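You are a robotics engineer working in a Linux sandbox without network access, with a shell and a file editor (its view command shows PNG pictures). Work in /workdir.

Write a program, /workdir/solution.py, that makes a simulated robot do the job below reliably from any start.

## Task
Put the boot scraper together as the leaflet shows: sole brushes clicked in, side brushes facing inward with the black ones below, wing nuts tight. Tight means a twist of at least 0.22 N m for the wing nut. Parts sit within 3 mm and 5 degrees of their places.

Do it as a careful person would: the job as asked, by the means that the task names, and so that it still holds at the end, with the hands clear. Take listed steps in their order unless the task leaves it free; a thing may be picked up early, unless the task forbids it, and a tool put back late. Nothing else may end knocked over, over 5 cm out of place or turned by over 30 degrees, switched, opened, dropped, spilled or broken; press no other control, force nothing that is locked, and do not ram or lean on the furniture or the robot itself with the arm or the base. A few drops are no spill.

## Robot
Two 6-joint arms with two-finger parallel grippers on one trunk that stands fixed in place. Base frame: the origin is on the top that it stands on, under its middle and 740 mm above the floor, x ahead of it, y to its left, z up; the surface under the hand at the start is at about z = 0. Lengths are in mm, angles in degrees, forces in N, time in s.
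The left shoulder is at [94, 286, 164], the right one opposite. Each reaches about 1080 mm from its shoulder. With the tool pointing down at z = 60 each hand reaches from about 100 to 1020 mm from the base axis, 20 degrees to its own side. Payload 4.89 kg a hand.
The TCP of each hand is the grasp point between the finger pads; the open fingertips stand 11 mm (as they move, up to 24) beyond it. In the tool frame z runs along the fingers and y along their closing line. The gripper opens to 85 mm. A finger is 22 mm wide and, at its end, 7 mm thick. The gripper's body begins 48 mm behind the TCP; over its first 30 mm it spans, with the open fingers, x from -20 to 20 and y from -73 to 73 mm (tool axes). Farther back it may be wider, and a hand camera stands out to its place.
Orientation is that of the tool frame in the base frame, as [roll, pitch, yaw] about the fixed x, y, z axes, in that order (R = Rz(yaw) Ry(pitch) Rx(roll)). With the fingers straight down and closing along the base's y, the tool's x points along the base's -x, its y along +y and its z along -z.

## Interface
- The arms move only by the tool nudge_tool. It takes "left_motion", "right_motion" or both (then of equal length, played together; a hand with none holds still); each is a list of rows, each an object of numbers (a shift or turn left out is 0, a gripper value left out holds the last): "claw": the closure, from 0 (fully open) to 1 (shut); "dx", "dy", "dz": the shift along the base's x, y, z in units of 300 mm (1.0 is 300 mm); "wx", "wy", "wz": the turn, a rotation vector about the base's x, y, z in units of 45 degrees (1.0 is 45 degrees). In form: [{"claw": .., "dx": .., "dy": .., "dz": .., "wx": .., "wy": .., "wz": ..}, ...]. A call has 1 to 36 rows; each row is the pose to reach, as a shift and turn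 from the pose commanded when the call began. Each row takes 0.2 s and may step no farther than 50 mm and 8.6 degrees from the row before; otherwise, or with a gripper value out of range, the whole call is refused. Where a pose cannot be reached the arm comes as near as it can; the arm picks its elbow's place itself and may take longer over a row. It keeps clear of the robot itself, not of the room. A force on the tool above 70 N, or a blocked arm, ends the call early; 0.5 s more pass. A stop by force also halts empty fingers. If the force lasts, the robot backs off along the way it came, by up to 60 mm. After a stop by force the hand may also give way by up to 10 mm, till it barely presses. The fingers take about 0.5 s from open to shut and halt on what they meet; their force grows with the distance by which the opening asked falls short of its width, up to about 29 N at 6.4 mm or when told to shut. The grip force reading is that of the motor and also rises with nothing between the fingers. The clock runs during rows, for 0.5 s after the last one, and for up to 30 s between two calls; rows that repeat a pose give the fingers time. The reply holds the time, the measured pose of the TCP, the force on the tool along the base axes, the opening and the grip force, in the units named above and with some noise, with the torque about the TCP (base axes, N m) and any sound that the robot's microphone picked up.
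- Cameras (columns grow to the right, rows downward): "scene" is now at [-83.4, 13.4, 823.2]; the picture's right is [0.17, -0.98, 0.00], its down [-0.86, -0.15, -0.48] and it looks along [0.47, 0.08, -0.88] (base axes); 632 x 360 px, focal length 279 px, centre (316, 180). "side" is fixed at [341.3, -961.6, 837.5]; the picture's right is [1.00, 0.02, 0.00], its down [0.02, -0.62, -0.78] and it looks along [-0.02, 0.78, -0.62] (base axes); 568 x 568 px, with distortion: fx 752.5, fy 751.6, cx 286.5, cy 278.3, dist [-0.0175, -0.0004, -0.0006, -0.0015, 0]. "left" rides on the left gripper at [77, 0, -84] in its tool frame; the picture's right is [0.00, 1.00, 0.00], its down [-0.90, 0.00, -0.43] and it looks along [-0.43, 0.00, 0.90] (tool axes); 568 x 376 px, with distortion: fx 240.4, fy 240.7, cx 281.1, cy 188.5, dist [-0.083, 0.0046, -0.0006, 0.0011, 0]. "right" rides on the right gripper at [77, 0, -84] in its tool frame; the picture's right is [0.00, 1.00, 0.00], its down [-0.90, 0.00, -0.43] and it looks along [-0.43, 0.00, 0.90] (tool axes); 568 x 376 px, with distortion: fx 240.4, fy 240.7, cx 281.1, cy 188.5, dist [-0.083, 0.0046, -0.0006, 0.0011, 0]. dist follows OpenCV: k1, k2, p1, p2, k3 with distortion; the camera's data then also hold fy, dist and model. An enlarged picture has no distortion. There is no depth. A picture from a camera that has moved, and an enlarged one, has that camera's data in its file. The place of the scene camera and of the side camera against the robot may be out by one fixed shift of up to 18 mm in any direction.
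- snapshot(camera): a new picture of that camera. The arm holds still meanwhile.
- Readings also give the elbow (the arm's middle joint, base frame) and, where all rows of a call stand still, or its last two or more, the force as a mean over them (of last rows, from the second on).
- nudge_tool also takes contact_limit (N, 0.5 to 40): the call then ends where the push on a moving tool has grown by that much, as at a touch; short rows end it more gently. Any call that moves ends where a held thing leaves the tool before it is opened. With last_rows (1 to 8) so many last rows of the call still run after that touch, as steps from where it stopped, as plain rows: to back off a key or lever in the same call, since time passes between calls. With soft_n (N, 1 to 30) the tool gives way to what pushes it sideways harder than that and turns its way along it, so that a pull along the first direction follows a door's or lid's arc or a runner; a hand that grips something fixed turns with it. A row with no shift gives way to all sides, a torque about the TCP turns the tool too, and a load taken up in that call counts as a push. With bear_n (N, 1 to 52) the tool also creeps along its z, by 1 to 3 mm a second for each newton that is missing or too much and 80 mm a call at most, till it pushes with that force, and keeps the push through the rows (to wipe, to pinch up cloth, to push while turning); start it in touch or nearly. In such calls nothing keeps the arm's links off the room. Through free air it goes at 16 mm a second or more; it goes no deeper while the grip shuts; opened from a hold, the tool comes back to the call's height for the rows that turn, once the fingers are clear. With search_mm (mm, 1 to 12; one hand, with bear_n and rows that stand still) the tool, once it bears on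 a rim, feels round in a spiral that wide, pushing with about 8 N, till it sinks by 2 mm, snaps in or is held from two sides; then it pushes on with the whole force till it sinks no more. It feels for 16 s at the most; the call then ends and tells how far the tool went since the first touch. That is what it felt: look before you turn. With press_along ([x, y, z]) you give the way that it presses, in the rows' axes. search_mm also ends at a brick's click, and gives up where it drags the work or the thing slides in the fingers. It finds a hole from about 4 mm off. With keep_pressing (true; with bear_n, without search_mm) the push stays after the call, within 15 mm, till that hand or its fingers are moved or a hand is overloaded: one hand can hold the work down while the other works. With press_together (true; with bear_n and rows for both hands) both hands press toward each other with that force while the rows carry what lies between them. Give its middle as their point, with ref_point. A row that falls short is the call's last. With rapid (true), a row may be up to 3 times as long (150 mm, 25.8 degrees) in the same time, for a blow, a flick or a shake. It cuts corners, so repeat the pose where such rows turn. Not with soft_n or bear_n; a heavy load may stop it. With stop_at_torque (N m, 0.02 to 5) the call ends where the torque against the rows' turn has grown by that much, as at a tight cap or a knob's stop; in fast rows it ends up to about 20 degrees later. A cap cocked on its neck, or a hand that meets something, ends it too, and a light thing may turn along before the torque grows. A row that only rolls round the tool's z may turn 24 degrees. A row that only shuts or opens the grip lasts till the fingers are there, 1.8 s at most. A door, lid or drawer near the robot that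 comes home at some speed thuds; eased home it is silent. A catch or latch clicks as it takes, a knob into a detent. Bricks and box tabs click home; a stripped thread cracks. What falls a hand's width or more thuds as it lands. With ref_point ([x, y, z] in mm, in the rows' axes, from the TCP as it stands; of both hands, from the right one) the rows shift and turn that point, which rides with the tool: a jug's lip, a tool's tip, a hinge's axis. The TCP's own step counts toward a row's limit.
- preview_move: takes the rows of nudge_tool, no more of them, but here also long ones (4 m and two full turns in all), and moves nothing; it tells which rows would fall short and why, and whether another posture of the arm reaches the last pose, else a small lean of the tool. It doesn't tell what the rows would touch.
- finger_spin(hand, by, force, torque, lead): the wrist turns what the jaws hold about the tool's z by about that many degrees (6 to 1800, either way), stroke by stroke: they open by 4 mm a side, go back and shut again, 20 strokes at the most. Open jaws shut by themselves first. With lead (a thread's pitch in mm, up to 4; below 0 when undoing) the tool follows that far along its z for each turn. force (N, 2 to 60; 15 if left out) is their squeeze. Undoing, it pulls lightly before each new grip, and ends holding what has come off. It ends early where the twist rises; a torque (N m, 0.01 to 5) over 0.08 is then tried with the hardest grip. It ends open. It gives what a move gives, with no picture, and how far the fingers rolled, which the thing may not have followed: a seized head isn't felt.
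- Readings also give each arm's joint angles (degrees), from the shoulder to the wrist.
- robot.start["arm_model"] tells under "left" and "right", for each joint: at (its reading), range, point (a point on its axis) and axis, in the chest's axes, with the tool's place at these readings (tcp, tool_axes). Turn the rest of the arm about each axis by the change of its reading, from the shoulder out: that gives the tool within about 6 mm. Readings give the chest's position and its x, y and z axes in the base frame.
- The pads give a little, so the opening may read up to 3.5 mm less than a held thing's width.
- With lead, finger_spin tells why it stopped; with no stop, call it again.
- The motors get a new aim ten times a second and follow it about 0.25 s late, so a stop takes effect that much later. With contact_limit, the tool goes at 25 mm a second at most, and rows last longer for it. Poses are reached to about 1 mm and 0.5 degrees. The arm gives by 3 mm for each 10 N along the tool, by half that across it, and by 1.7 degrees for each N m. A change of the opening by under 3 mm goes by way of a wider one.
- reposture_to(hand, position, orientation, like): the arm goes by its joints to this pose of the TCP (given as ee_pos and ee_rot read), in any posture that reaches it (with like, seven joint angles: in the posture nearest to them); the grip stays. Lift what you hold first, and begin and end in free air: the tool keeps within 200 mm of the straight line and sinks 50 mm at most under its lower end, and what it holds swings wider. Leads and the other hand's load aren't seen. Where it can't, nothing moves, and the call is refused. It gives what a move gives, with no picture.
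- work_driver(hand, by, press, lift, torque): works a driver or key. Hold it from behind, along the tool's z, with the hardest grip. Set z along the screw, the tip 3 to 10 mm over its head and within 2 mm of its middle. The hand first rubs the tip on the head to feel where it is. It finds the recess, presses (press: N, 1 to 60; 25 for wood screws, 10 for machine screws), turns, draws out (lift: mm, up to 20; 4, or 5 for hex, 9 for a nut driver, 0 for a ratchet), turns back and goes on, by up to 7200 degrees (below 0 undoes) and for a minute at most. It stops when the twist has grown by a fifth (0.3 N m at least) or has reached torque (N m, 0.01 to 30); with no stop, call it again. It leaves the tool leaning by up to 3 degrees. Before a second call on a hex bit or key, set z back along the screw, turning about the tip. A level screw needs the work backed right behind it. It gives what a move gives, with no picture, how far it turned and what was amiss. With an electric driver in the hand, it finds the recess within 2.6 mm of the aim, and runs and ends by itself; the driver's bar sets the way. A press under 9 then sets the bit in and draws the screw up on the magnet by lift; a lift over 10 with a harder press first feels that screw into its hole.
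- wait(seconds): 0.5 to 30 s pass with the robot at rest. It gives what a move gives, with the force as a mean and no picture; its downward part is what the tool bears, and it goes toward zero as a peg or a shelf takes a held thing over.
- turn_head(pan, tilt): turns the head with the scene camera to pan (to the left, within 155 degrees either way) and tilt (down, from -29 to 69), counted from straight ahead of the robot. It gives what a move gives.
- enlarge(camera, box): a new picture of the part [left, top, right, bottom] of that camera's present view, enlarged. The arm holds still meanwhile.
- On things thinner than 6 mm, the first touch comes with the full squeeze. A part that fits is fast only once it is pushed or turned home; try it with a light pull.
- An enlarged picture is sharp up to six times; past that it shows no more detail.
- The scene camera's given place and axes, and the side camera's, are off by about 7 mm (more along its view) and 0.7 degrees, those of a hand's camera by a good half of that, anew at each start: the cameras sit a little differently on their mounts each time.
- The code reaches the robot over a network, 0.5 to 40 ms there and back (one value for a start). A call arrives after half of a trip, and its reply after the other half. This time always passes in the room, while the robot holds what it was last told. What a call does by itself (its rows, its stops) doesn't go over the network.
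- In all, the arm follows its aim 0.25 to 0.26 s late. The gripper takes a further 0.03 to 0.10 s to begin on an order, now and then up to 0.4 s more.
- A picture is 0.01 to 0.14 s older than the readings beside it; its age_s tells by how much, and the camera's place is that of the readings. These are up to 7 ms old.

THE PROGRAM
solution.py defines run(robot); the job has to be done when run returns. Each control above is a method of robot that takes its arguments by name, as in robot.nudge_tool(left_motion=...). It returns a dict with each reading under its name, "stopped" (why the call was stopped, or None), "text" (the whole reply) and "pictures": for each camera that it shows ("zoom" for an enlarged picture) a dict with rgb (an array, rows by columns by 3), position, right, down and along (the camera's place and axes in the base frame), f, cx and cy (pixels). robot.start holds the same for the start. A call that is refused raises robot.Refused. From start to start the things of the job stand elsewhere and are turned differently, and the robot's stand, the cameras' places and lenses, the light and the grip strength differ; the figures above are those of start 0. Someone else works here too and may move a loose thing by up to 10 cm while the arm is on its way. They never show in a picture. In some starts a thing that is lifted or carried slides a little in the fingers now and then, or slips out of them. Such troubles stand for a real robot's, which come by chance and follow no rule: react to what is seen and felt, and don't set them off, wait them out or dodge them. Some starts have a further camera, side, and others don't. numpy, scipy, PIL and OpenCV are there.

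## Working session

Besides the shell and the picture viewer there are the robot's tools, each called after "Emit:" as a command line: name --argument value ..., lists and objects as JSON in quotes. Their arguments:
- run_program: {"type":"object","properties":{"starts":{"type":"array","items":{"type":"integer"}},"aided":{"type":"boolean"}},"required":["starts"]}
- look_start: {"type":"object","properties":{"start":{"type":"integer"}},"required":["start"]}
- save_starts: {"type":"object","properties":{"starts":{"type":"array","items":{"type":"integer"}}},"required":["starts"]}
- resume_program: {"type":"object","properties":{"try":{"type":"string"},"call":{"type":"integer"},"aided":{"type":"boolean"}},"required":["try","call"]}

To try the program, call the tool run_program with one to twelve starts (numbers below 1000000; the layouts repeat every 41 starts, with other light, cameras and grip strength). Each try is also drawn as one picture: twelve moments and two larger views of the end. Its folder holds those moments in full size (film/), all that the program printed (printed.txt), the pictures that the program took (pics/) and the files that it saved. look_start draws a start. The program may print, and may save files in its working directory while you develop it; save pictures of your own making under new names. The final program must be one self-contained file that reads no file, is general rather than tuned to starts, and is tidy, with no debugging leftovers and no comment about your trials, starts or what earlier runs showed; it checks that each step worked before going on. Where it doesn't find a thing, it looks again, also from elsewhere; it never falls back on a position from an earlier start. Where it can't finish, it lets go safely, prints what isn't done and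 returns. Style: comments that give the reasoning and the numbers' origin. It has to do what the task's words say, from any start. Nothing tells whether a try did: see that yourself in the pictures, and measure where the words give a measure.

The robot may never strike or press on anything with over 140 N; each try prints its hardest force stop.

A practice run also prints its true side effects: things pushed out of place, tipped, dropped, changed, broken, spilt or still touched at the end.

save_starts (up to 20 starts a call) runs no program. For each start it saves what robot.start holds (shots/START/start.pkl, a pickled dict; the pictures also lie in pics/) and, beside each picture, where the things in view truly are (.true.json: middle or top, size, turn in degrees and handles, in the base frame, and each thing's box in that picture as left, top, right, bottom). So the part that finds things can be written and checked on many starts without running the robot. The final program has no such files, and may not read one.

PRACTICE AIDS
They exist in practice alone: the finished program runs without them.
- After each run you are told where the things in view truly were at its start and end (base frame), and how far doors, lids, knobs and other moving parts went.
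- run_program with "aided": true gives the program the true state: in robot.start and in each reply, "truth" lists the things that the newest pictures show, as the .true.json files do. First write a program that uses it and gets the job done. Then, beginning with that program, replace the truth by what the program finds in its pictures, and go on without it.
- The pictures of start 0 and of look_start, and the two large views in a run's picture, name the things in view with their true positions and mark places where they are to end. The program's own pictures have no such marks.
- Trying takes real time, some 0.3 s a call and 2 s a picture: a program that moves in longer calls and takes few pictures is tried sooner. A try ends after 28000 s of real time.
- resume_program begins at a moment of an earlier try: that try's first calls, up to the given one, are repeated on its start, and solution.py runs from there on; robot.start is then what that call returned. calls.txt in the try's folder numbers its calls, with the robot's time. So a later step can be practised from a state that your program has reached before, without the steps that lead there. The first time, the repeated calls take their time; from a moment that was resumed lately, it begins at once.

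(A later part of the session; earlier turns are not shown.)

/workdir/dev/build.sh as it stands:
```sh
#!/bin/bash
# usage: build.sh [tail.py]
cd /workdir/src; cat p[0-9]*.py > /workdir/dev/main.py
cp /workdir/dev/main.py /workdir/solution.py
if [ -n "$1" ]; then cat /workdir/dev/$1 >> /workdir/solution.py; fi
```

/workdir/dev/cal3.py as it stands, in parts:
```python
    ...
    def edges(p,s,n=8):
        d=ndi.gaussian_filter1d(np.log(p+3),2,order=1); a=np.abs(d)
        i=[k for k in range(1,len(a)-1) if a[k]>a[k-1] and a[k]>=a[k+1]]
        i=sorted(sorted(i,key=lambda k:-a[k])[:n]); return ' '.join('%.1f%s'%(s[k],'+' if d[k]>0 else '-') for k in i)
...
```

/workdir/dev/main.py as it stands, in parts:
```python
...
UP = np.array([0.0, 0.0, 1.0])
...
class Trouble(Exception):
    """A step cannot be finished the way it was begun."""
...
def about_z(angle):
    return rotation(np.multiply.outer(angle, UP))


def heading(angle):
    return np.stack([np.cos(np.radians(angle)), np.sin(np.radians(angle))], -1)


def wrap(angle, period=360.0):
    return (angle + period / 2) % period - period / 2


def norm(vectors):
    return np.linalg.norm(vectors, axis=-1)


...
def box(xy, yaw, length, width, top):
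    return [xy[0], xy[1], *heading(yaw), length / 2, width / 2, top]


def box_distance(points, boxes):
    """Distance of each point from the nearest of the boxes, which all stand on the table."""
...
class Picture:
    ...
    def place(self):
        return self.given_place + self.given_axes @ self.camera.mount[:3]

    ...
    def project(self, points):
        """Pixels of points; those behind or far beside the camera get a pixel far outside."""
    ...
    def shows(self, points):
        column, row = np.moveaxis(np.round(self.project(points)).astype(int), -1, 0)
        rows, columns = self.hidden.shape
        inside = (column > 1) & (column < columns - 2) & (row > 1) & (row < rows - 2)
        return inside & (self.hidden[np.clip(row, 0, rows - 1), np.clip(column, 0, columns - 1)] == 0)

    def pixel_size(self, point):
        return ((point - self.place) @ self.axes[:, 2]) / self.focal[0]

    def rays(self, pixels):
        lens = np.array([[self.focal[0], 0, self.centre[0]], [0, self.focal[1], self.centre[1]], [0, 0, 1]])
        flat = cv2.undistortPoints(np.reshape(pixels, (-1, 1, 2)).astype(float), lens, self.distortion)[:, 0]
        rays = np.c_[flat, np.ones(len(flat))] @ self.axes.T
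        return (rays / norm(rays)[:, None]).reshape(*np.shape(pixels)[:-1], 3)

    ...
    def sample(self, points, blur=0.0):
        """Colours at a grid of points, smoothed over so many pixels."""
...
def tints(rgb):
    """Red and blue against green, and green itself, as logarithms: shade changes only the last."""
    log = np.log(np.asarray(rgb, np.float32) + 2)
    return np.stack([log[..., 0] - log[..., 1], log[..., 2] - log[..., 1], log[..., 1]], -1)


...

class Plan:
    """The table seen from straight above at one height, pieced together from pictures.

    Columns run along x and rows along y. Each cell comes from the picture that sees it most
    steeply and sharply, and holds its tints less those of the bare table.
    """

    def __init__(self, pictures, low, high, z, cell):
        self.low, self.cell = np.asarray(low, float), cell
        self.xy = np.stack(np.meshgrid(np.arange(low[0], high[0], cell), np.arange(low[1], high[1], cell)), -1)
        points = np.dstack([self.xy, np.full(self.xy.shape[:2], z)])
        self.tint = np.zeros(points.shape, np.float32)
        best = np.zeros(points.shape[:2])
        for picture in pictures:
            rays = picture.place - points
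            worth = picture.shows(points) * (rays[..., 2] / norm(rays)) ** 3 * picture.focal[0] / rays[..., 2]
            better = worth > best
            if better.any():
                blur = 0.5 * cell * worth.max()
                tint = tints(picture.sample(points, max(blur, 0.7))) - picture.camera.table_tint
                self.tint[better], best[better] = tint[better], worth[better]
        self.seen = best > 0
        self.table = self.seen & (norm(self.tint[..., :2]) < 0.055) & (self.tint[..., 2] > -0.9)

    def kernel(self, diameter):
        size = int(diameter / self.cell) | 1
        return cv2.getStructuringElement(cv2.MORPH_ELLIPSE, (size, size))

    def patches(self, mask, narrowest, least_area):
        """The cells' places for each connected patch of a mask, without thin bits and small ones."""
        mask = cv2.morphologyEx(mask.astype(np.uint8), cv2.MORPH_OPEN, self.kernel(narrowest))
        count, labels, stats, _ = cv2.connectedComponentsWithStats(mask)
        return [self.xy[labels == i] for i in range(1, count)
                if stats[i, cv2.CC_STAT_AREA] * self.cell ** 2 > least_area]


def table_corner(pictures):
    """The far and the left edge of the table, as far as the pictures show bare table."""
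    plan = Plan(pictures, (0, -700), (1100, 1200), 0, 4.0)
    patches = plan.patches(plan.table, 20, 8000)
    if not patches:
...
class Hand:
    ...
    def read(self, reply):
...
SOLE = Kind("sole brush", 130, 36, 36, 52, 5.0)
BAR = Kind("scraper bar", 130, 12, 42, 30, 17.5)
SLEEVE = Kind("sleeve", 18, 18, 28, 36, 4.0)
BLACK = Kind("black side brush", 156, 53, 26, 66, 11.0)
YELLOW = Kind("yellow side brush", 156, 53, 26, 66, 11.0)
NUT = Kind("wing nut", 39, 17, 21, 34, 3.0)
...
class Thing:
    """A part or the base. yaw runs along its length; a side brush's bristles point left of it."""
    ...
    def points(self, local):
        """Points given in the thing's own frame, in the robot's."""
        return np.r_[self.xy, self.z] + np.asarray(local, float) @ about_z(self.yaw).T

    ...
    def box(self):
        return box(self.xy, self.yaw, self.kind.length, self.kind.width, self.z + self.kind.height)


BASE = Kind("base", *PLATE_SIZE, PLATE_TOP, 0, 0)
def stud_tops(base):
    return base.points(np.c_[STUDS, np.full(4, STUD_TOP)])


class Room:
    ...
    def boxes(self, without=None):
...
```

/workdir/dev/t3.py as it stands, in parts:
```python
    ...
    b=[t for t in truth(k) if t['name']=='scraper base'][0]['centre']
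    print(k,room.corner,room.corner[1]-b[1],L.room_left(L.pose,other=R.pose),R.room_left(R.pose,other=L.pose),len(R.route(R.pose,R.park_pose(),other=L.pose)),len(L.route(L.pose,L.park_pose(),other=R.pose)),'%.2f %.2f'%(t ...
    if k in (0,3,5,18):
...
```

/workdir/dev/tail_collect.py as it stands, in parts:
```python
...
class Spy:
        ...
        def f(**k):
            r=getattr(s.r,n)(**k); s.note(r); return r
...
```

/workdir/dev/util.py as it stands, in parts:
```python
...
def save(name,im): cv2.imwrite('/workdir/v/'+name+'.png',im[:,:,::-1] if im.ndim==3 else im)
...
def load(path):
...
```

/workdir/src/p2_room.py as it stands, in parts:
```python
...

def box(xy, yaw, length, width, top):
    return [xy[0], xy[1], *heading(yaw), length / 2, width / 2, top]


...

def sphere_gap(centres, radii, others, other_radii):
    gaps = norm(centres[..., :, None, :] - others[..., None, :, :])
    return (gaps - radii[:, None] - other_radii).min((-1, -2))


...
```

View /workdir/v/a.png

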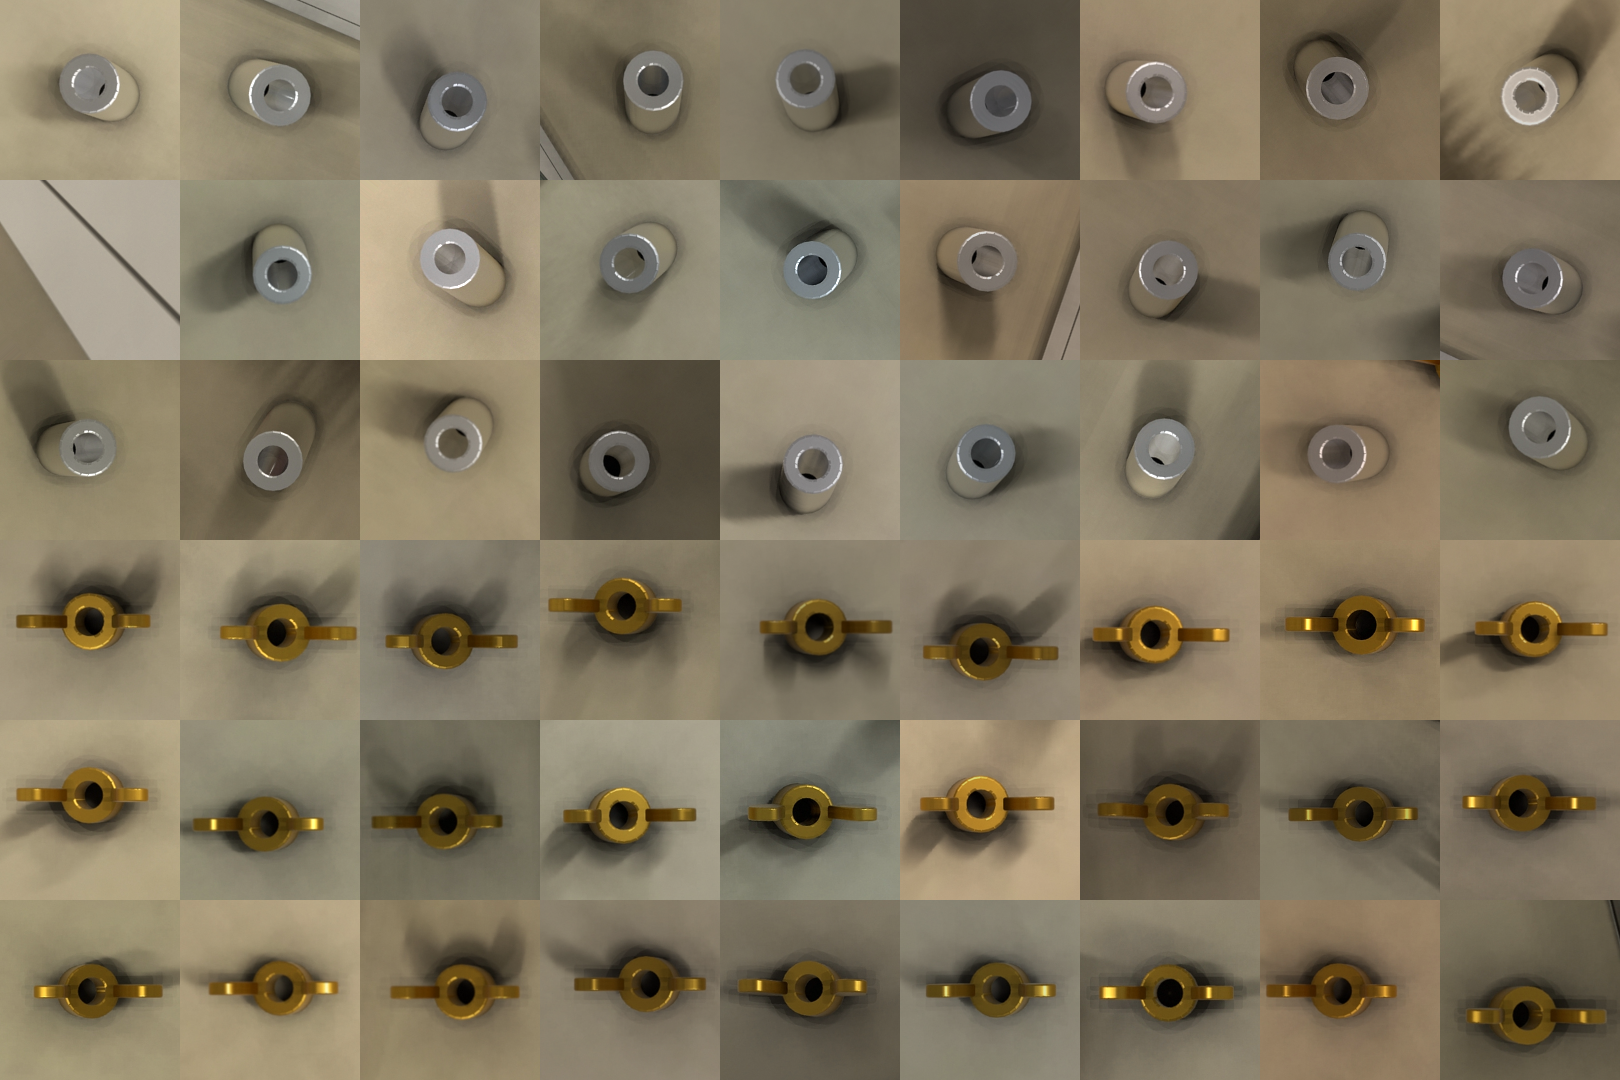

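View /workdir/v/b.png

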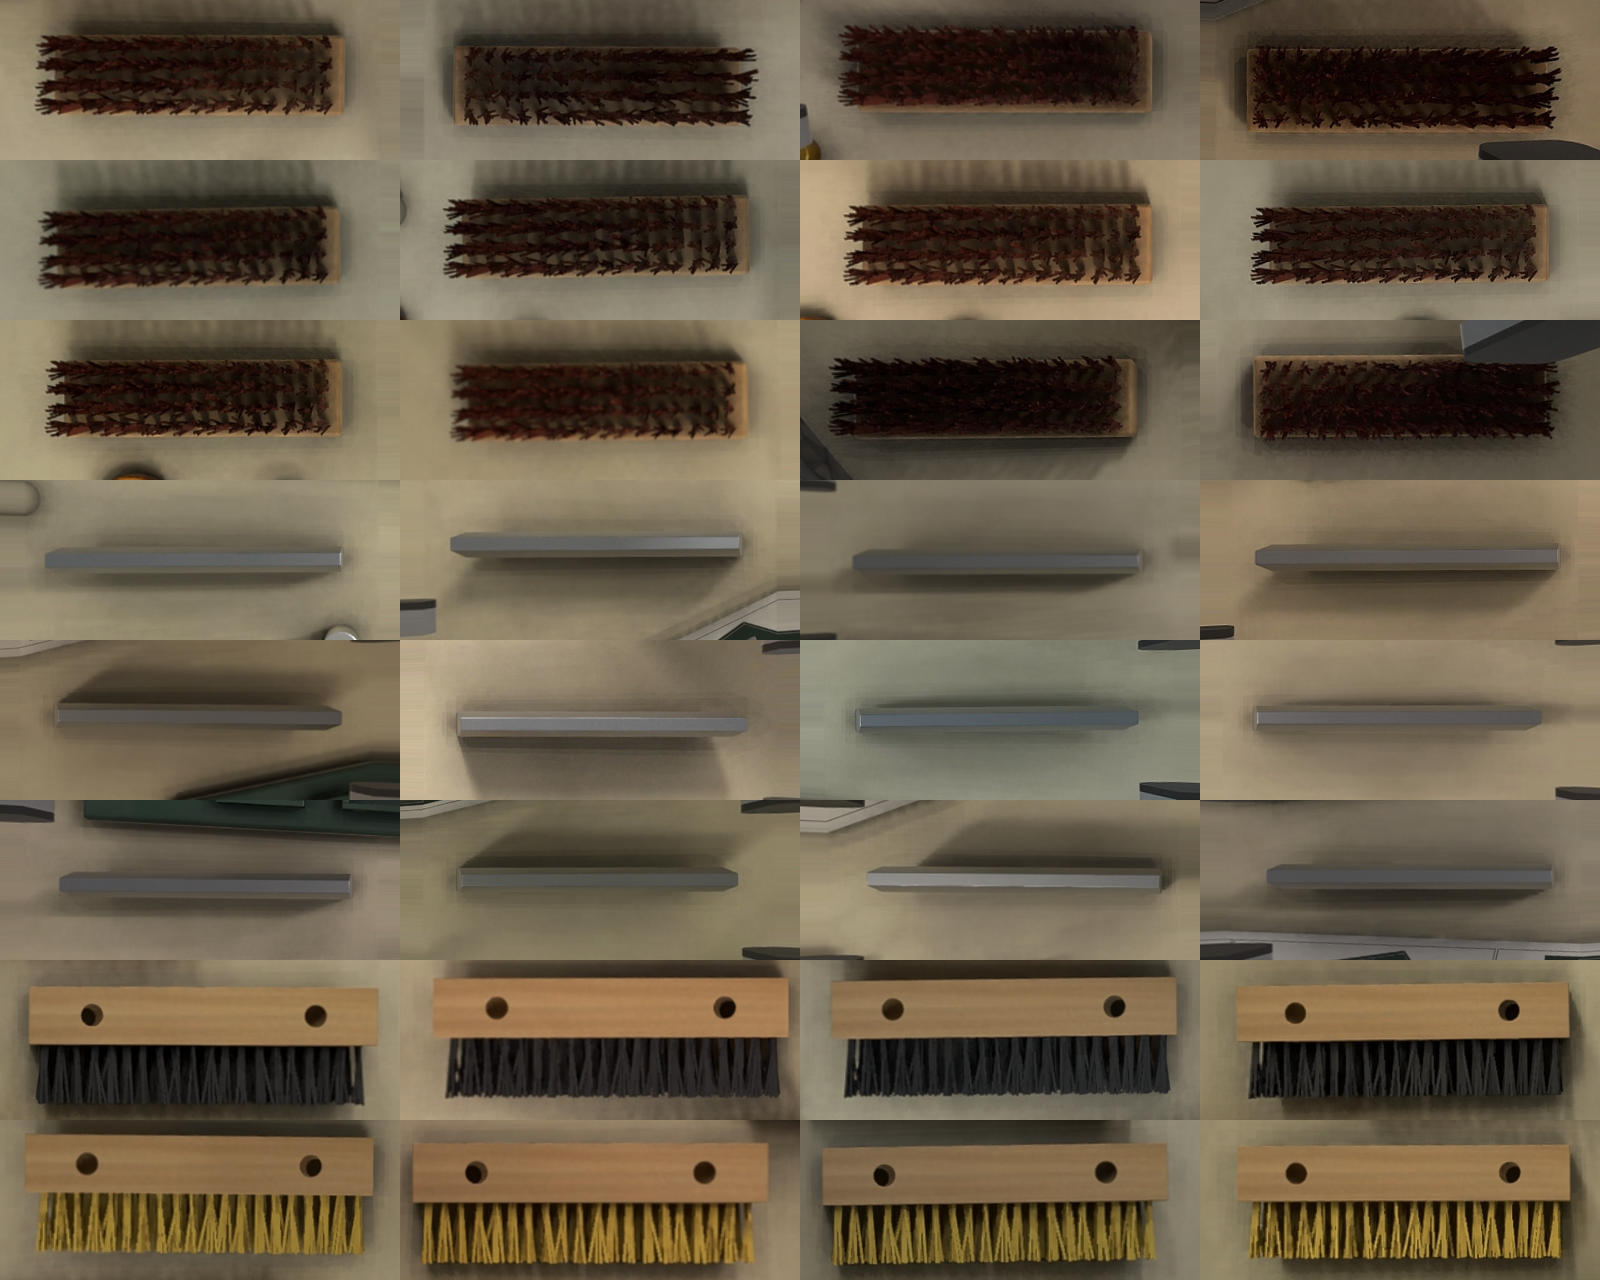

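```bash
cd /workdir/dev; cat > t6.py <<'E'
from util import *
import main as M, time,sys
np.set_printoptions(precision=2,suppress=True,linewidth=170)
S={}
def reg(x0,x1,y0,y1,z): return np.stack(np.meshgrid(np.linspace(x0,x1,20),np.linspace(y0,y1,6),[z]),-1)[:,:,0]
for s in (0,1,2,3,4,5,6,7,9,12,14,16,17,18):
    P,T,c=load(f'../data/look{s}.pkl')
    base=[t for t in T if t.kind is M.BASE][0]
    for p in P:
        def add(n,t,g,f=lambda v:np.median(v,0)):
            if p.shows(t.points(g)).all():
                v=(M.tints(p.sample(t.points(g),2*p.focal[0]/(p.place[2])*.5))-p.camera.table_tint).reshape(-1,3); S.setdefault(n,[]).append(f(v))
        if p.meta['tag']=='surveyzoom':
            for t in T:
                if np.linalg.norm(t.xy-p.place[:2])>200: continue
                if t.kind in (M.BLACK,M.YELLOW): add('wood',t,reg(-40,40,-19,-8,26)); add(t.kind.name,t,reg(-60,60,6,20,22))
                if t.kind is M.SOLE: add('sole',t,reg(-55,55,-10,10,30))
                if t.kind is M.BASE: add('base',t,reg(-100,100,-80,80,13))
                if t.kind is M.BAR: add('bar',t,reg(-40,40,-10,10,42),lambda v:v[np.argsort(v[:,1]-v[:,0])[-12]])
                if t.kind is M.SLEEVE: add('sleeve',t,reg(-12,12,-10,10,28),lambda v:v[np.argsort(v[:,1]-v[:,0])[-20]]); add('table',t,reg(-25,25,-25,25,0))
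                if t.kind is M.NUT: add('nut',t,reg(-12,12,-10,10,11),lambda v:v[np.argsort(v[:,1])[15]])
            corner=M.table_corner(P[:2]) if p is P[3] else corner
            add('paper',M.Thing(M.BASE,corner,0),reg(-180,-120,-640,-300,30),lambda v:np.median(v[v[:,2]>np.median(v[:,2])],0))
            add('orange',M.Thing(M.BASE,corner,0),reg(-400,-360,-880,-840,3),lambda v:v[np.argsort(v[:,1])[5]])
for k,v in S.items():
    v=np.array(v); print('%18s'%k,len(v),*[np.percentile(v[:,i],[0,10,50,90,100]) for i in range(3)],np.percentile(v[:,1]-v[:,0],[0,10,50,90,100]))
E
python t6.py
```

```text
              wood 68 [0.13 0.14 0.16 0.17 0.18] [-0.21 -0.2  -0.18 -0.16 -0.14] [-0.64 -0.4  -0.26 -0.13  0.1 ] [-0.37 -0.36 -0.34 -0.31 -0.28]
 yellow side brush 28 [0.12 0.13 0.14 0.15 0.17] [-0.7  -0.69 -0.65 -0.55 -0.48] [-1.05 -0.71 -0.5  -0.3  -0.14] [-0.86 -0.84 -0.79 -0.68 -0.6 ]
            sleeve 76 [-0.08 -0.07 -0.05 -0.04 -0.03] [0.11 0.13 0.15 0.17 0.21] [-0.68 -0.38 -0.11  0.14  0.52] [0.14 0.18 0.21 0.23 0.29]
             table 75 [-0.01 -0.    0.    0.01  0.02] [-0.02 -0.01 -0.    0.01  0.04] [-0.73 -0.46 -0.19  0.    0.21] [-0.03 -0.02 -0.01  0.01  0.04]
               nut 76 [0.05 0.18 0.2  0.25 0.44] [-0.98 -0.9  -0.81 -0.73 -0.53] [-2.51 -1.08 -0.72 -0.47  0.26] [-1.3  -1.13 -1.03 -0.91 -0.58]
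               bar 17 [-0.09 -0.08 -0.06 -0.05 -0.05] [0.14 0.15 0.17 0.19 0.19] [-0.69 -0.55 -0.43 -0.14  0.17] [0.19 0.21 0.24 0.26 0.27]
             paper 9 [-0.05 -0.04 -0.04 -0.04 -0.04] [0.11 0.12 0.12 0.13 0.13] [-0.19 -0.13 -0.02  0.18  0.28] [0.15 0.15 0.16 0.17 0.17]
              base 12 [-0.29 -0.28 -0.26 -0.22 -0.2 ] [0.04 0.04 0.05 0.07 0.1 ] [-1.   -0.93 -0.81 -0.67 -0.62] [0.28 0.29 0.31 0.32 0.34]
  black side brush 39 [-0.09 -0.06 -0.03  0.01  0.04] [0.09 0.11 0.15 0.17 0.18] [-1.92 -1.79 -1.58 -1.29 -1.07] [0.05 0.11 0.18 0.21 0.25]
              sole 35 [0.19 0.23 0.48 0.6  0.73] [-0.27 -0.25 -0.2  -0.1  -0.06] [-2.83 -2.37 -1.89 -1.56 -1.41] [-0.85 -0.82 -0.69 -0.32 -0.29]
            orange 52 [0.01 0.32 0.38 0.42 0.44] [-0.97 -0.91 -0.74 -0.4  -0.02] [-1.55 -0.98 -0.27 -0.16 -0.09] [-1.41 -1.33 -1.13 -0.74 -0.03]
```

```bash
cd /workdir/src
cat > p6_find.py <<'E'

# ---------------------------------------------------------------- finding things by their colours

def ramp(value, low, high):
    return np.clip((value - low) / (high - low), 0, 1)


def surfaces(tint):
    """How much each cell looks like each material, 0 to 1.

    Red and blue tint against the table's, as measured: wood 0.16, -0.18; yellow bristles and brass
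    0.17, -0.7; steel -0.05, 0.16; paper -0.04, 0.12; the base -0.26, 0.05; red bristles 0.2 to
    0.7, -0.2. Bristles that are black or red are also darker than any shadow.
    """
    red, blue, light = np.moveaxis(tint, -1, 0)
    dark, golden, green = ramp(light, -0.8, -1.15), ramp(blue, -0.3, -0.45), ramp(red, -0.12, -0.19)
    table = ramp(np.hypot(red, blue), 0.09, 0.045) * ramp(light, -1.6, -1.2)
    return {"table": table,
            "green": green * ramp(blue, 0.2, 0.14),
            "ground": np.maximum(table, green),
            "grey": ramp(blue - red, 0.05, 0.14) * (1 - green) * ramp(light, -1.3, -1.0),
            "wood": ramp(red, 0.06, 0.11) * ramp(red, 0.32, 0.26) * (1 - golden) * ramp(light, -1.4, -1.0),
            "golden": golden * ramp(red, 0.42, 0.3),
            "black": dark * ramp(red, 0.15, 0.06) * (1 - green),
            "red": dark * ramp(red, 0.06, 0.16) * ramp(blue, -0.6, -0.4),
            "filled": 1 - table}


def grid(xs, ys):
    return np.array(list(itertools.product(xs, ys)), float)


def spread(half, count):
    return np.linspace(-half, half, count)


def ring(radius, count=12):
    return radius * heading(np.arange(count) * 360 / count)


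def frame(half_length, half_width, count):
    return np.r_[grid(spread(half_length, count), (-half_width, half_width)),
                 grid((-half_length, half_length), spread(half_width * 0.6, count))]


def side_brush_pattern(bristles):
    return 24, 360, [(bristles, grid(spread(68, 9), (4, 13, 22))), ("wood", grid(spread(74, 8), (-23, -13, -4))),
                     ("ground", np.r_[grid((-85, 85), (-20, -6, 10)), grid(spread(60, 4), (-34, 34))])]


# For each kind: the height at which it is looked for, the turn after which it looks the same, and
# the places in its own frame that have to show a certain material.
PATTERNS = {
    BASE: (13, 180, [("green", frame(115, 94, 7)), ("filled", grid(spread(90, 4), spread(70, 4))),
                     ("table", frame(129, 107, 7))]),
    BLACK: side_brush_pattern("black"),
    YELLOW: side_brush_pattern("golden"),
    SOLE: (28, 180, [("red", grid(spread(57, 9), (-12, 0, 12))), ("ground", frame(74, 26, 4))]),
    BAR: (42, 180, [("grey", grid(spread(62, 14), (0,))), ("ground", grid(spread(55, 5), (-13,))),
                    ("ground", grid(spread(55, 5), (13,))), ("ground", grid((-72, 72, -80, 80), (0,)))]),
    NUT: (13, 180, [("golden", ring(5.5, 8)), ("golden", grid((-16, -12, 12, 16), (0,))),
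                    ("ground", np.r_[grid((-16, 16), (-10, 10)), grid((0,), (-15, 15)), grid((-28, 28), (0,))])]),
    SLEEVE: (28, 0, [("grey", ring(6.5)), ("ground", ring(14))]),
}
LEAST_MATCH = 0.3  # product of a pattern's shares; parts give 0.5 and more


def find(kind, pictures, centre, reach, z=0.0):
    """Things of a kind with their middle within reach of a point, to a few mm, the best first."""
    height, period, pattern = PATTERNS[kind]
    cell = float(np.clip(kind.width / 12, 1.5, 4))
    half = reach + 0.8 * kind.length + 20
    plan = Plan(pictures, centre - half, centre + half, z + height, cell)
    looks = {name: np.where(plan.seen, look, 0.5) for name, look in surfaces(plan.tint).items()}

    def match(places, yaws):
        """The score at each place for each yaw."""
        scores = 1.0
        for name, points in pattern:
            at = (places[:, None, None] + points @ about_z(yaws)[:, :2, :2].swapaxes(1, 2) - plan.low) / cell
            shares = cv2.remap(looks[name].astype(np.float32), at.reshape(len(places), -1, 2).astype(np.float32),
                               None, cv2.INTER_LINEAR)
            scores = scores * shares.reshape(at.shape[:-1]).mean(-1)
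        return scores

    size = int(min(kind.width, 100) / cell) | 1
    likely = (cv2.blur(looks[pattern[0][0]] * plan.seen, (size, size)) > 0.12) & (norm(plan.xy - centre) < reach)
    spacing = 1 if kind in (SLEEVE, BAR) else 2
    places = plan.xy[::spacing, ::spacing][likely[::spacing, ::spacing]]
    yaw_step = 300 * spacing * cell / 2.5 / kind.length
    yaws = np.arange(0, period or 1, yaw_step)
    if not len(places):
        return []
    scores = np.concatenate([match(chunk, yaws) for chunk in np.array_split(places, len(places) // 500 + 1)])
    found = []
    while scores.max() > LEAST_MATCH / 2 and len(found) < 8:
        place, yaw = np.unravel_index(scores.argmax(), scores.shape)
        near = places[place] + grid(spread(4 * cell, 13), spread(4 * cell, 13))
        turns = yaws[yaw] + spread(yaw_step, 9) * bool(period)
        fine = match(near, turns)
        weights = np.maximum(fine - 0.93 * fine.max(), 0)  # the middle of a flat top
        thing = Thing(kind, weights.sum(1) @ near / weights.sum(), weights.sum(0) @ turns / weights.sum(),
                      z, float(fine.max()))
        scores[box_distance(np.c_[places, np.zeros(len(places))], [thing.box()]) < kind.width / 2] = 0
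        scores[place] = 0
        found.append(thing)
    return sorted((thing for thing in found if thing.score > LEAST_MATCH), key=lambda thing: -thing.score)

E
/workdir/dev/build.sh; cd /workdir/dev; cat > t7.py <<'E'
from util import *
import main as M, time,sys
np.set_printoptions(precision=2,suppress=True,linewidth=170)
ok={}; bad={}; tm={}; miss=[]
for s in (0,1,2,3,4,5,6,7,9,12,14,16,17,18):
    P,T,c=load(f'../data/look{s}.pkl')
    S=[p for p in P if p.meta['tag'] in('survey','surveyzoom')]
    corner=M.table_corner(P[:2]); got=set()
    for a,b in zip(S[::2],S[1::2]):
        d=b.rays(np.array([[284.,188]]))[0]; cen=(b.place-d*(b.place[2]-20)/d[2])[:2]
        for kind in M.PATTERNS:
            t0=time.time(); F=M.find(kind,[a,b],cen,235); tm[kind.name]=tm.get(kind.name,0)+time.time()-t0
            for f in F:
                m=[t for t in T if t.kind is kind and np.linalg.norm(t.xy-f.xy)<20]
                if m:
                    t=m[0]; per=M.PATTERNS[kind][1]; got.add(id(t))
                    ok.setdefault(kind.name,[]).append((f.score,np.linalg.norm(t.xy-f.xy),abs(M.wrap(t.yaw-f.yaw,per)) if per else 0)); t.score=max(t.score,f.score)
                else: bad.setdefault(kind.name,[]).append((round(f.score,2),s,np.round(f.xy-corner).tolist()))
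    miss+=[(s,t.kind.name,t.xy.tolist(),round(t.score,2)) for t in T if t.score<.5]
for k,v in ok.items():
    v=np.array(v); print('%18s'%k,len(v),*[np.percentile(v[:,i],[0,10,50,90,100]) for i in range(3)],'t %.2f'%(tm[k]/14)); print('      bad',len(bad.get(k,[])),sorted(bad.get(k,[]))[::-1][:7])
print(miss)
E
python t7.py
```

```text
  black side brush 70 [0.3  0.37 0.58 0.76 0.88] [ 0.52  2.41  4.96  9.25 15.17] [0.02 0.2  0.68 2.04 9.25] t 0.70
      bad 5 [(0.41, 2, [-388.0, -708.0]), (0.37, 6, [-413.0, -270.0]), (0.33, 9, [-423.0, -727.0]), (0.31, 9, [-394.0, -250.0]), (0.3, 3, [-409.0, -736.0])]
 yellow side brush 50 [0.31 0.35 0.62 0.83 0.94] [ 1.08  2.    4.26 11.22 19.45] [0.01 0.12 0.39 1.17 4.19] t 0.50
      bad 4 [(0.4, 5, [-372.0, -621.0]), (0.38, 17, [-355.0, -640.0]), (0.36, 5, [-377.0, -632.0]), (0.31, 17, [-425.0, -145.0])]
        sole brush 65 [0.41 0.49 0.86 0.95 1.  ] [ 1.6   2.92  6.64 13.13 17.45] [ 0.    0.18  1.15  3.01 26.96] t 0.60
      bad 20 [(0.52, 18, [-453.0, -828.0]), (0.44, 7, [-424.0, -149.0]), (0.41, 17, [-344.0, -809.0]), (0.39, 7, [-405.0, -150.0]), (0.38, 16, [-405.0, -816.0]), (0.36, 18, [-508.0, -860.0]), (0.35, 18, [-546.0, -198.0])]
       scraper bar 29 [0.67 0.75 0.97 1.   1.  ] [ 0.69  2.3   4.53  9.57 19.2 ] [0.12 0.19 0.54 1.57 3.23] t 23.98
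      bad 434 [(0.71, 2, [-387.0, -564.0]), (0.66, 1, [-273.0, -406.0]), (0.64, 17, [-244.0, -1117.0]), (0.64, 12, [-236.0, -1110.0]), (0.64, 3, [-250.0, -1147.0]), (0.64, 0, [-525.0, -530.0]), (0.63, 18, [-439.0, -988.0])]
          wing nut 107 [0.3  0.69 0.99 1.   1.  ] [ 0.95  2.28  3.66  8.01 12.34] [ 0.03  0.1   0.68  3.27 50.89] t 1.26
      bad 142 [(0.62, 9, [-468.0, -112.0]), (0.62, 6, [-552.0, -196.0]), (0.62, 4, [-338.0, -180.0]), (0.59, 17, [-385.0, -158.0]), (0.59, 14, [-404.0, -203.0]), (0.59, 14, [-530.0, -194.0]), (0.59, 6, [-423.0, -191.0])]
            sleeve 108 [0.51 0.96 1.   1.   1.  ] [ 0.38  1.72  3.93  7.43 13.13] [0. 0. 0. 0. 0.] t 1.40
      bad 743 [(0.87, 4, [-320.0, -349.0]), (0.79, 18, [-367.0, -349.0]), (0.76, 4, [-236.0, -1148.0]), (0.76, 0, [-463.0, -585.0]), (0.75, 17, [-244.0, -1138.0]), (0.75, 17, [-246.0, -1187.0]), (0.75, 16, [-235.0, -1136.0])]
              base 31 [0.32 0.39 0.79 0.92 0.97] [ 0.4   1.29  4.82  8.86 11.25] [0.01 0.05 0.52 1.18 3.07] t 0.89
      bad 7 [(0.43, 17, [-437.0, -470.0]), (0.4, 2, [-482.0, -461.0]), (0.36, 4, [-431.0, -436.0]), (0.34, 4, [-388.0, -494.0]), (0.33, 12, [-460.0, -473.0]), (0.32, 0, [-403.0, -464.0]), (0.3, 5, [-383.0, -547.0])]
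[(7, 'yellow side brush', [302.0, 344.0], 0.4), (12, 'yellow side brush', [323.0, 544.0], 0.35)]
```

```bash
cd /workdir/src
python - <<'E'
s=open('p2_room.py').read()
a=s.index('def box('); b=s.index('def sphere_gap')
s=s[:a]+'''def box(xy, yaw, length, width, top, wedge=False):
    """A box that stands on the table; a wedge rises along its length from nothing to its top."""
    slope = heading(np.degrees(np.arctan2(top, length))) if wedge else (0, 0)
    return [xy[0], xy[1], *heading(yaw), length / 2, width / 2, top, *slope]


def box_distance(points, boxes):
    """Distance of each point from the nearest of the boxes."""
    x, y, cos, sin, half_length, half_width, top, run, rise = np.asarray(boxes, np.float32).T
    px, py, pz = np.moveaxis(np.asarray(points, np.float32), -1, 0)[..., None]
    along, across = (px - x) * cos + (py - y) * sin, (py - y) * cos - (px - x) * sin
    outside = np.sqrt(np.maximum(np.abs(along) - half_length, 0) ** 2 + np.maximum(pz - top, 0) ** 2
                      + np.maximum(np.abs(across) - half_width, 0) ** 2)
    return np.maximum(outside, pz * run - (along + half_length) * rise).min(-1)


def on_table(xy):
    return np.concatenate([xy, np.zeros_like(xy[..., :1])], -1)


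'''+s[b:]
open('p2_room.py','w').write(s)

s=open('p3_picture.py').read()
a=s.index('class Plan:')
s=s[:a]+'''class Plan:
    """The table seen from straight above at one height, pieced together from pictures.

    Columns run along x and rows along y. Each cell comes from the picture that sees it most
    steeply and sharply, and holds its tints less those of the bare table. bare tells where any of
    the pictures shows table, which leaves only the footprints of things.
    """

    def __init__(self, pictures, low, high, z, cell):
        self.low, self.cell = np.asarray(low, float), cell
        self.xy = np.stack(np.meshgrid(np.arange(low[0], high[0], cell), np.arange(low[1], high[1], cell)), -1)
        points = on_table(self.xy) + z * UP
        self.tint = np.zeros(points.shape, np.float32)
        self.bare = np.zeros(points.shape[:2], bool)
        best = np.zeros(points.shape[:2])
        for picture in pictures:
            rays, shown = picture.place - points, picture.shows(points)
            worth = shown * (rays[..., 2] / norm(rays)) ** 3 * picture.focal[0] / rays[..., 2]
            tint = tints(picture.sample(points, max(0.5 * cell * worth.max(), 0.7))) - picture.camera.table_tint
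            better = worth > best
            self.tint[better], best[better] = tint[better], worth[better]
            self.bare |= shown & (norm(tint[..., :2]) < 0.055) & (tint[..., 2] > -1.2)
        self.seen = best > 0

    def patches(self, mask, narrowest, least_area):
        """The cells' places for each connected patch of a mask, without thin bits and small ones."""
        square = np.ones((int(narrowest / self.cell) | 1,) * 2, np.uint8)
        mask = cv2.morphologyEx(mask.astype(np.uint8), cv2.MORPH_OPEN, square)
        count, labels, stats, _ = cv2.connectedComponentsWithStats(mask)
        return [self.xy[labels == i] for i in range(1, count)
                if stats[i, cv2.CC_STAT_AREA] * self.cell ** 2 > least_area]


def table_corner(pictures):
    """The far and the left edge of the table, as far as the pictures show bare table."""
    plan = Plan(pictures, (0, -700), (1100, 1200), 0, 4.0)
    patches = plan.patches(plan.bare, 20, 8000)
    if not patches:
        raise Trouble("the table is not in view")
    return np.percentile(np.concatenate(patches), 99.7, axis=0)

'''
open('p3_picture.py','w').write(s)

s=open('p6_find.py').read()
s=s.replace('''("ground", np.r_[grid((-85, 85), (-20, -6, 10)), grid(spread(60, 4), (-34, 34))])]''','''("gap", np.r_[grid((-85, 85), (-20, -6, 10)), grid(spread(60, 4), (-34, 34))])]''')
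s=s.replace('("ground", frame(74, 26, 4))','("gap", frame(74, 26, 4))')
s=s.replace('''            "grey":''','''            "gap": 0.4 + 0.6 * np.maximum(table, green),  # may hold a neighbour's side, seen at a slant
            "grey":''')
s=s.replace('def find(kind, pictures, centre, reach, z=0.0):','def find(kind, pictures, centre, reach, taken, z=0.0):')
s=s.replace('''the best first."""''','''the best first.

    Places inside the boxes of taken are left out.
    """''')
s=s.replace('''    spacing = 1 if kind in (SLEEVE, BAR) else 2
    places = plan.xy[::spacing, ::spacing][likely[::spacing, ::spacing]]
''','''    spacing = 1 if kind in (SLEEVE, BAR) else 2
    if spacing == 1:  # small steel parts stand in the open, unlike the like-coloured paper
        likely &= cv2.blur(looks["ground"], (3 * size, 3 * size)) > 0.45
    places = plan.xy[::spacing, ::spacing][likely[::spacing, ::spacing]]
    places = places[box_distance(on_table(places) + height * UP / 4, taken) > 0]
''').replace("np.c_[places, np.zeros(len(places))]","on_table(places)")
s=s.replace("looks = {name: np.where(plan.seen, look, 0.5) for name, look in surfaces(plan.tint).items()}","looks = {name: np.where(plan.seen, look, 0.3).astype(np.float32) for name, look in surfaces(plan.tint).items()}").replace("looks[name].astype(np.float32)","looks[name]")
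s+='''
def easels(plan):
    """Wedges for the leaflets, which lean back on easels that reach to the table's far edge."""
    wedges = []
    for patch in plan.patches(~plan.bare & plan.seen, 70, 10000):
        if patch[:, 0].max() > plan.xy[..., 0].max() - 30:
            yaw = wrap(cv2.minAreaRect(patch.astype(np.float32))[2], 90)
            yaw = yaw if abs(yaw) < 15 and np.ptp(patch[:, 1]) > 350 else 0.0
            local = patch @ about_z(yaw)[:2, :2]
            front = np.percentile(local[:, 0], 0.3) - plan.cell
            sides = local[local[:, 0] < front + 120, 1]  # farther back, the sheet hides more than it covers
            right, left = min(sides.min(), sides.max() - 420), sides.max()
            # The sheet is 420 wide and rises 265 over 193.
            middle = about_z(yaw)[:2, :2] @ [front + 193 / 2, (left + right) / 2]
            wedges.append(box(middle, yaw, 193, left - right + 2 * plan.cell, 265, wedge=True))
            wedges.append(box(middle + 125 * heading(yaw), yaw, 60, left - right, 265))
    return wedges


def clutter(plan, known):
    """Boxes round whatever else lies on the table, taken to be as high as the highest loose part."""
    other = ~plan.bare & plan.seen
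    other[other] = box_distance(on_table(plan.xy[other]), known) > 14
    shapes = [cv2.minAreaRect(patch.astype(np.float32)) for patch in plan.patches(other, 8, 150)]
    return [box(middle, yaw, size[0] + 6, size[1] + 6, 42) for middle, size, yaw in shapes]


def sort_out(candidates, wanted):
    """The likeliest things that don't overlap, the big ones first, as many as are wanted of a kind."""
    kept = []
    for thing in sorted(candidates, key=lambda thing: -thing.score - thing.kind.width / 100):
        free = all(box_distance(on_table(thing.xy), [other.box()]) > thing.kind.width / 3
                   for other in kept if other.kind is not BASE or thing.z == 0)
        if free and sum(other.kind is thing.kind for other in kept) < wanted.get(thing.kind, 0):
            kept.append(thing)
    return kept

'''
open('p6_find.py','w').write(s)
E
cat > p7_fit.py <<'E'

# ---------------------------------------------------------------- measuring things by their edges

def line_edge(start, end, z, count, weight=1.0, foot=None):
    """Rows of x, y, z, z of the foot, outward normal and weight; the outside is on the right.

    An edge with a foot is an outline: seen from its outside, it lies at the foot of the upright face.
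    """
    along = np.subtract(end, start)
    normal = np.array([along[1], -along[0]]) / norm(along)
    rest = [z, z if foot is None else foot, *normal, weight / count]
    return np.c_[np.linspace(start, end, count), np.tile(rest, (count, 1))]


def round_edge(centre, radius, z, weight=1.0, foot=None, angles=np.arange(0, 360, 10)):
    rest = np.ones((len(angles), 1))
    return np.c_[centre + radius * heading(angles), z * rest, (z if foot is None else foot) * rest,
                 heading(angles), weight / len(angles) * rest]


def both_ends(edges):
    """The edges, and the same turned by half a turn."""
    return np.r_[edges, edges * [-1, -1, 1, 1, -1, -1, 1]]


@dataclass(frozen=True, eq=False)
class Outline:
    """Edges of a thing. inside tells which way the tints change on entering it, if that is known."""
    edges: np.ndarray
    inside: tuple = None
    blur: float = 0.25


HUB_ANGLES = np.r_[25:156:10]
SIDE_BRUSH_OUTLINE = Outline(np.r_[round_edge((-50, -13.5), 5, 26), round_edge((50, -13.5), 5, 26),
                                   line_edge((-70, -0.5), (70, -0.5), 26, 30, 0.5)], blur=0.5)
OUTLINES = {
    BLACK: SIDE_BRUSH_OUTLINE,
    YELLOW: SIDE_BRUSH_OUTLINE,
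    SOLE: Outline(both_ends(np.r_[line_edge((65, -15), (65, 15), 16, 25, foot=0),
                                  line_edge((-55, -18), (62, -18), 16, 40, foot=0)]), (1, -0.7, 0), 0.5),
    BAR: Outline(both_ends(np.r_[line_edge((65, -2), (65, 2), 42, 9, 0.5),
                                 line_edge((-60, -2.8), (60, -2.8), 42, 40)]), (-1, 1, 0), 0.4),
    SLEEVE: Outline(np.r_[round_edge((0, 0), 8.9, 28), round_edge((0, 0), 4.6, 28, 0.6)]),
    NUT: Outline(both_ends(np.r_[round_edge((0, 0), 8.4, 10.5, foot=0, angles=HUB_ANGLES),
                                 line_edge((11, -2), (17, -2), 17, 6, 0.15, foot=10),
                                 line_edge((17, 2), (11, 2), 17, 6, 0.15, foot=10)]), (0.1, -0.35, 0)),
}
# A stud's top is a plain disc: an edge round it, and none inside.
STUD_OUTLINE = Outline(np.r_[round_edge((0, 0), 3, 0), round_edge((0, 0), 1.9, 0, -0.5),
                             round_edge((0, 0), 0.9, 0, -0.3)], blur=0.15)


def measure(picture, thing, outline, reach, turn=0.0):
    """The thing moved to where its edges fit the picture best, with the fit as its score (0 to 1).

    reach is how far to search, along and across the thing, and turn by how many degrees.
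    """
    pixel = picture.pixel_size(thing.points(outline.edges[:, :3]).mean(0))
    reach = np.broadcast_to(np.asarray(reach, float), 2)
    radius = norm(outline.edges[:, :2]).max()
    step = max(1.5 * outline.blur, pixel, reach.max() / 20)
    spans, score = np.r_[reach, np.radians(turn) * radius], 0.0
    while step > 0.015:
        if step >= outline.blur / 3 or not score:
            blur = max(max(outline.blur, 0.7 * step) / pixel, 0.9)
            tint = tints(cv2.GaussianBlur(picture.rgb.astype(np.float32), (0, 0), blur) + 8)
            tint = tint * [2, 2, 1] if outline.inside is None else tint @ np.array(outline.inside)[:, None]
            # Scaled so that a clean step of the tints by 1 gives 1, whatever the blur.
            slopes = [2.5 * blur * slope.astype(np.float32) for slope in np.gradient(tint, axis=(1, 0))]
        local, foot = outline.edges[:, :3].copy(), outline.edges[:, 3]
        normals, weights = on_table(outline.edges[:, 4:6]) @ about_z(thing.yaw).T, outline.edges[:, 6]
        facing = ((picture.place - thing.points(local)) * normals).sum(1) > 0
        local[facing, 2] = foot[facing]
        points = thing.points(local)
        pixels = picture.project(points)
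        across = (picture.project(points + np.cross(UP, normals)) - pixels) @ [[0, -1], [1, 0]]
        across *= np.sign((across * (picture.project(points + normals) - pixels)).sum(1))[:, None] / norm(across)[:, None]
        # How the pixels move for a mm along, a mm across, and a turn by a mm at the radius.
        motions = [on_table(heading(thing.yaw)), on_table(heading(thing.yaw + 90)),
                   np.cross(UP, points - on_table(thing.xy)) / radius]
        moves = np.stack([(picture.project(points + m) - picture.project(points - m)) / 2 for m in motions])
        trials = np.array(list(itertools.product(*[step * np.arange(-n, n + 1) for n in np.ceil(spans / step)])))
        scores = []
        for chunk in np.array_split(trials, len(trials) // 4000 + 1):
            at = (pixels + np.tensordot(chunk, moves, 1)).astype(np.float32)
            change = sum(cv2.remap(slope, at, None, cv2.INTER_LINEAR).reshape(*at.shape[:2], -1)
                         * across[:, axis, None].astype(np.float32) for axis, slope in enumerate(slopes))
            change = norm(change) if outline.inside is None else np.maximum(-change[..., 0], 0)
            scores.append(change / (change + 0.1) @ (weights * picture.shows(points)))
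        scores = np.concatenate(scores)
        best, score = trials[scores.argmax()], scores.max() / max(weights[weights > 0].sum(), 1e-9) + 1e-9
        thing = replace(thing, xy=thing.points([*best[:2], 0])[:2], yaw=thing.yaw + np.degrees(best[2] / radius))
        spans, step = np.minimum(spans, step), step / 3
    return replace(thing, score=float(score))

E
/workdir/dev/build.sh; cd /workdir/dev; cat > t8.py <<'E'
from util import *
import main as M, time,sys
from scipy.optimize import least_squares
np.set_printoptions(precision=2,suppress=True,linewidth=170)
cal={}; ims=[]; sc=[]
for s in (0,1,2,3,4,5,6,7,9,12,14,16,17,18):
    P,T,c=load(f'../data/look{s}.pkl')
    base=[t for t in T if t.kind is M.BASE][0]; obs=[]; t0=time.time()
    for p in P:
        if p.meta['tag']=='stud':
            S=M.stud_tops(base)[p.meta['k']]
            m=M.measure(p,M.Thing(M.BASE,S[:2],0,S[2]),M.STUD_OUTLINE,10); u=p.project(np.r_[m.xy,S[2]])
            obs.append((p,p.meta['k'],u,m.score))
    t1=time.time()
    def f(x):
        c['left'].mount=x[:6]; c['right'].mount=x[6:12]; S=M.stud_tops(M.Thing(M.BASE,x[12:14],x[14],x[15]))
        return np.concatenate([(p.project(S[k])-u)*p.pixel_size(S[k]) for p,k,u,_ in obs]+[x[:12]/np.tile([4,4,4,.5,.5,.5],2)*.15,[x[15]*.15]])
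    r=least_squares(f,np.r_[np.zeros(12),base.xy,base.yaw,0],loss='cauchy',f_scale=.3)
    e=np.linalg.norm(r.fun[:-13].reshape(-1,2),axis=1); cal[s]=r.x
    print(s,len(obs),'%.1fs'%(t1-t0),r.x[:12],r.x[12:14]-base.xy,'%.2f %.2f'%(r.x[14]-base.yaw,r.x[15]),'res',np.percentile(e,[50,90,100]))
    for (p,k,u,q),ee in zip(obs,e):
        sc.append((q,ee))
        if ee>.7 or q<.35:
            im=cv2.getRectSubPix(p.rgb,(160,160),tuple(map(float,u))); cv2.circle(im,(80,80),2,(255,0,0),-1); cv2.putText(im,'%d %.2f %.1f'%(s,q,ee),(2,12),0,.4,(255,255,0)); ims.append(im)
sc=np.array(sc); print(np.percentile(sc[sc[:,1]<.7,0],[0,2,10,50,90]),np.sort(sc[sc[:,1]>=.7,0]))
save('a',grid(ims[:40],10)); pickle.dump(cal,open('cal.pkl','wb'))
E
python t8.py
```

```text
0 25 3.1s [-0.5  -1.83  5.1   0.41 -0.01  0.15 -1.74 -0.72  1.44  0.1  -0.19  0.14] [-0.65  0.34] -0.03 -0.21 res [0.1  0.29 0.35]
1 25 2.4s [-5.86 -1.1  -0.67  0.21 -0.23 -0.16 -2.86  2.24 -1.2   0.11  0.09 -0.2 ] [-1.43 -0.34] 0.58 0.09 res [0.14 0.26 0.3 ]
2 26 2.7s [-5.36  0.08  4.67  0.1  -0.04  0.1   1.5  -2.93 -2.56  0.02 -0.29 -0.04] [-0.82 -0.76] -0.47 -0.09 res [0.16 0.28 0.7 ]
3 23 3.1s [-5.53 -3.45  2.31 -0.3   1.53  0.67 -1.21  2.8   8.44  0.05 -0.01  0.31] [-0.42 -0.14] 0.41 -0.23 res [ 1.77 10.12 12.69]
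4 27 3.3s [-3.1  -2.6  -2.58 -0.33 -0.31 -0.19  2.19 -1.47 -3.23 -0.23 -0.18  0.15] [-0.7  -0.16] 0.08 0.19 res [0.22 0.43 0.65]
5 26 3.3s [-1.01 -1.69 -1.85  0.02 -0.13 -0.4   0.89 -1.6  -6.08 -0.12  0.65 -0.36] [-1.42  0.46] 0.14 0.35 res [0.19 0.47 0.57]
6 26 3.2s [ 1.39  0.81 -8.4  -0.14 -0.09 -0.14 -1.94  0.05  0.04 -0.23  0.2  -0.29] [-1.09  0.62] 0.29 0.14 res [0.21 0.5  0.68]
7 29 3.6s [ 1.12 -0.88 -3.44 -0.3  -0.07 -0.02  1.59 -0.04  2.92 -0.41  0.13 -0.01] [-0.03 -1.14] -0.19 0.31 res [0.18 0.27 0.39]
9 26 3.5s [ 3.41  1.54  2.58 -0.06 -0.32  0.05  1.11 -0.56 -6.42 -0.86  0.18 -0.02] [-1.56 -0.07] -0.13 0.14 res [0.15 0.32 0.35]
12 26 3.1s [ 0.13 -2.54 -2.97 -0.46  0.38  0.3   0.37  0.21 -9.61 -0.41 -0.04 -0.44] [-0.59  1.2 ] 0.06 0.39 res [0.15 0.38 0.62]
14 30 3.3s [ 0.05  2.88  6.2  -0.18 -0.13  0.1   0.59  1.16 -6.48 -0.46  0.06 -0.44] [-0.81 -0.65] 0.35 0.17 res [0.21 0.43 0.78]
16 28 3.2s [ 1.05 -2.95 -9.09 -0.53  0.03 -0.17 -1.23  4.7  -0.54  0.21 -0.05 -0.43] [-0.12  0.21] 0.26 -0.00 res [0.13 0.24 0.33]
17 26 3.1s [-0.35  0.84  4.42  0.14  0.5  -0.21 -0.8   1.35 -5.09 -0.2   0.24 -0.36] [-0.27  0.24] 0.26 0.26 res [0.15 0.25 0.33]
18 23 2.8s [-6.51 -0.99  8.56  0.33 -0.17  0.13  1.25 -1.78 -6.84  0.19 -0.22  0.25] [-0.16  0.6 ] 0.08 -0.19 res [ 0.17 17.87 20.48]
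[0.26 0.4  0.45 0.54 0.76] [0.18 0.23 0.23 0.26 0.26 0.26 0.3  0.32 0.53 0.53 0.53 0.57 0.58 0.6  0.61 0.65 0.74 0.76]
```

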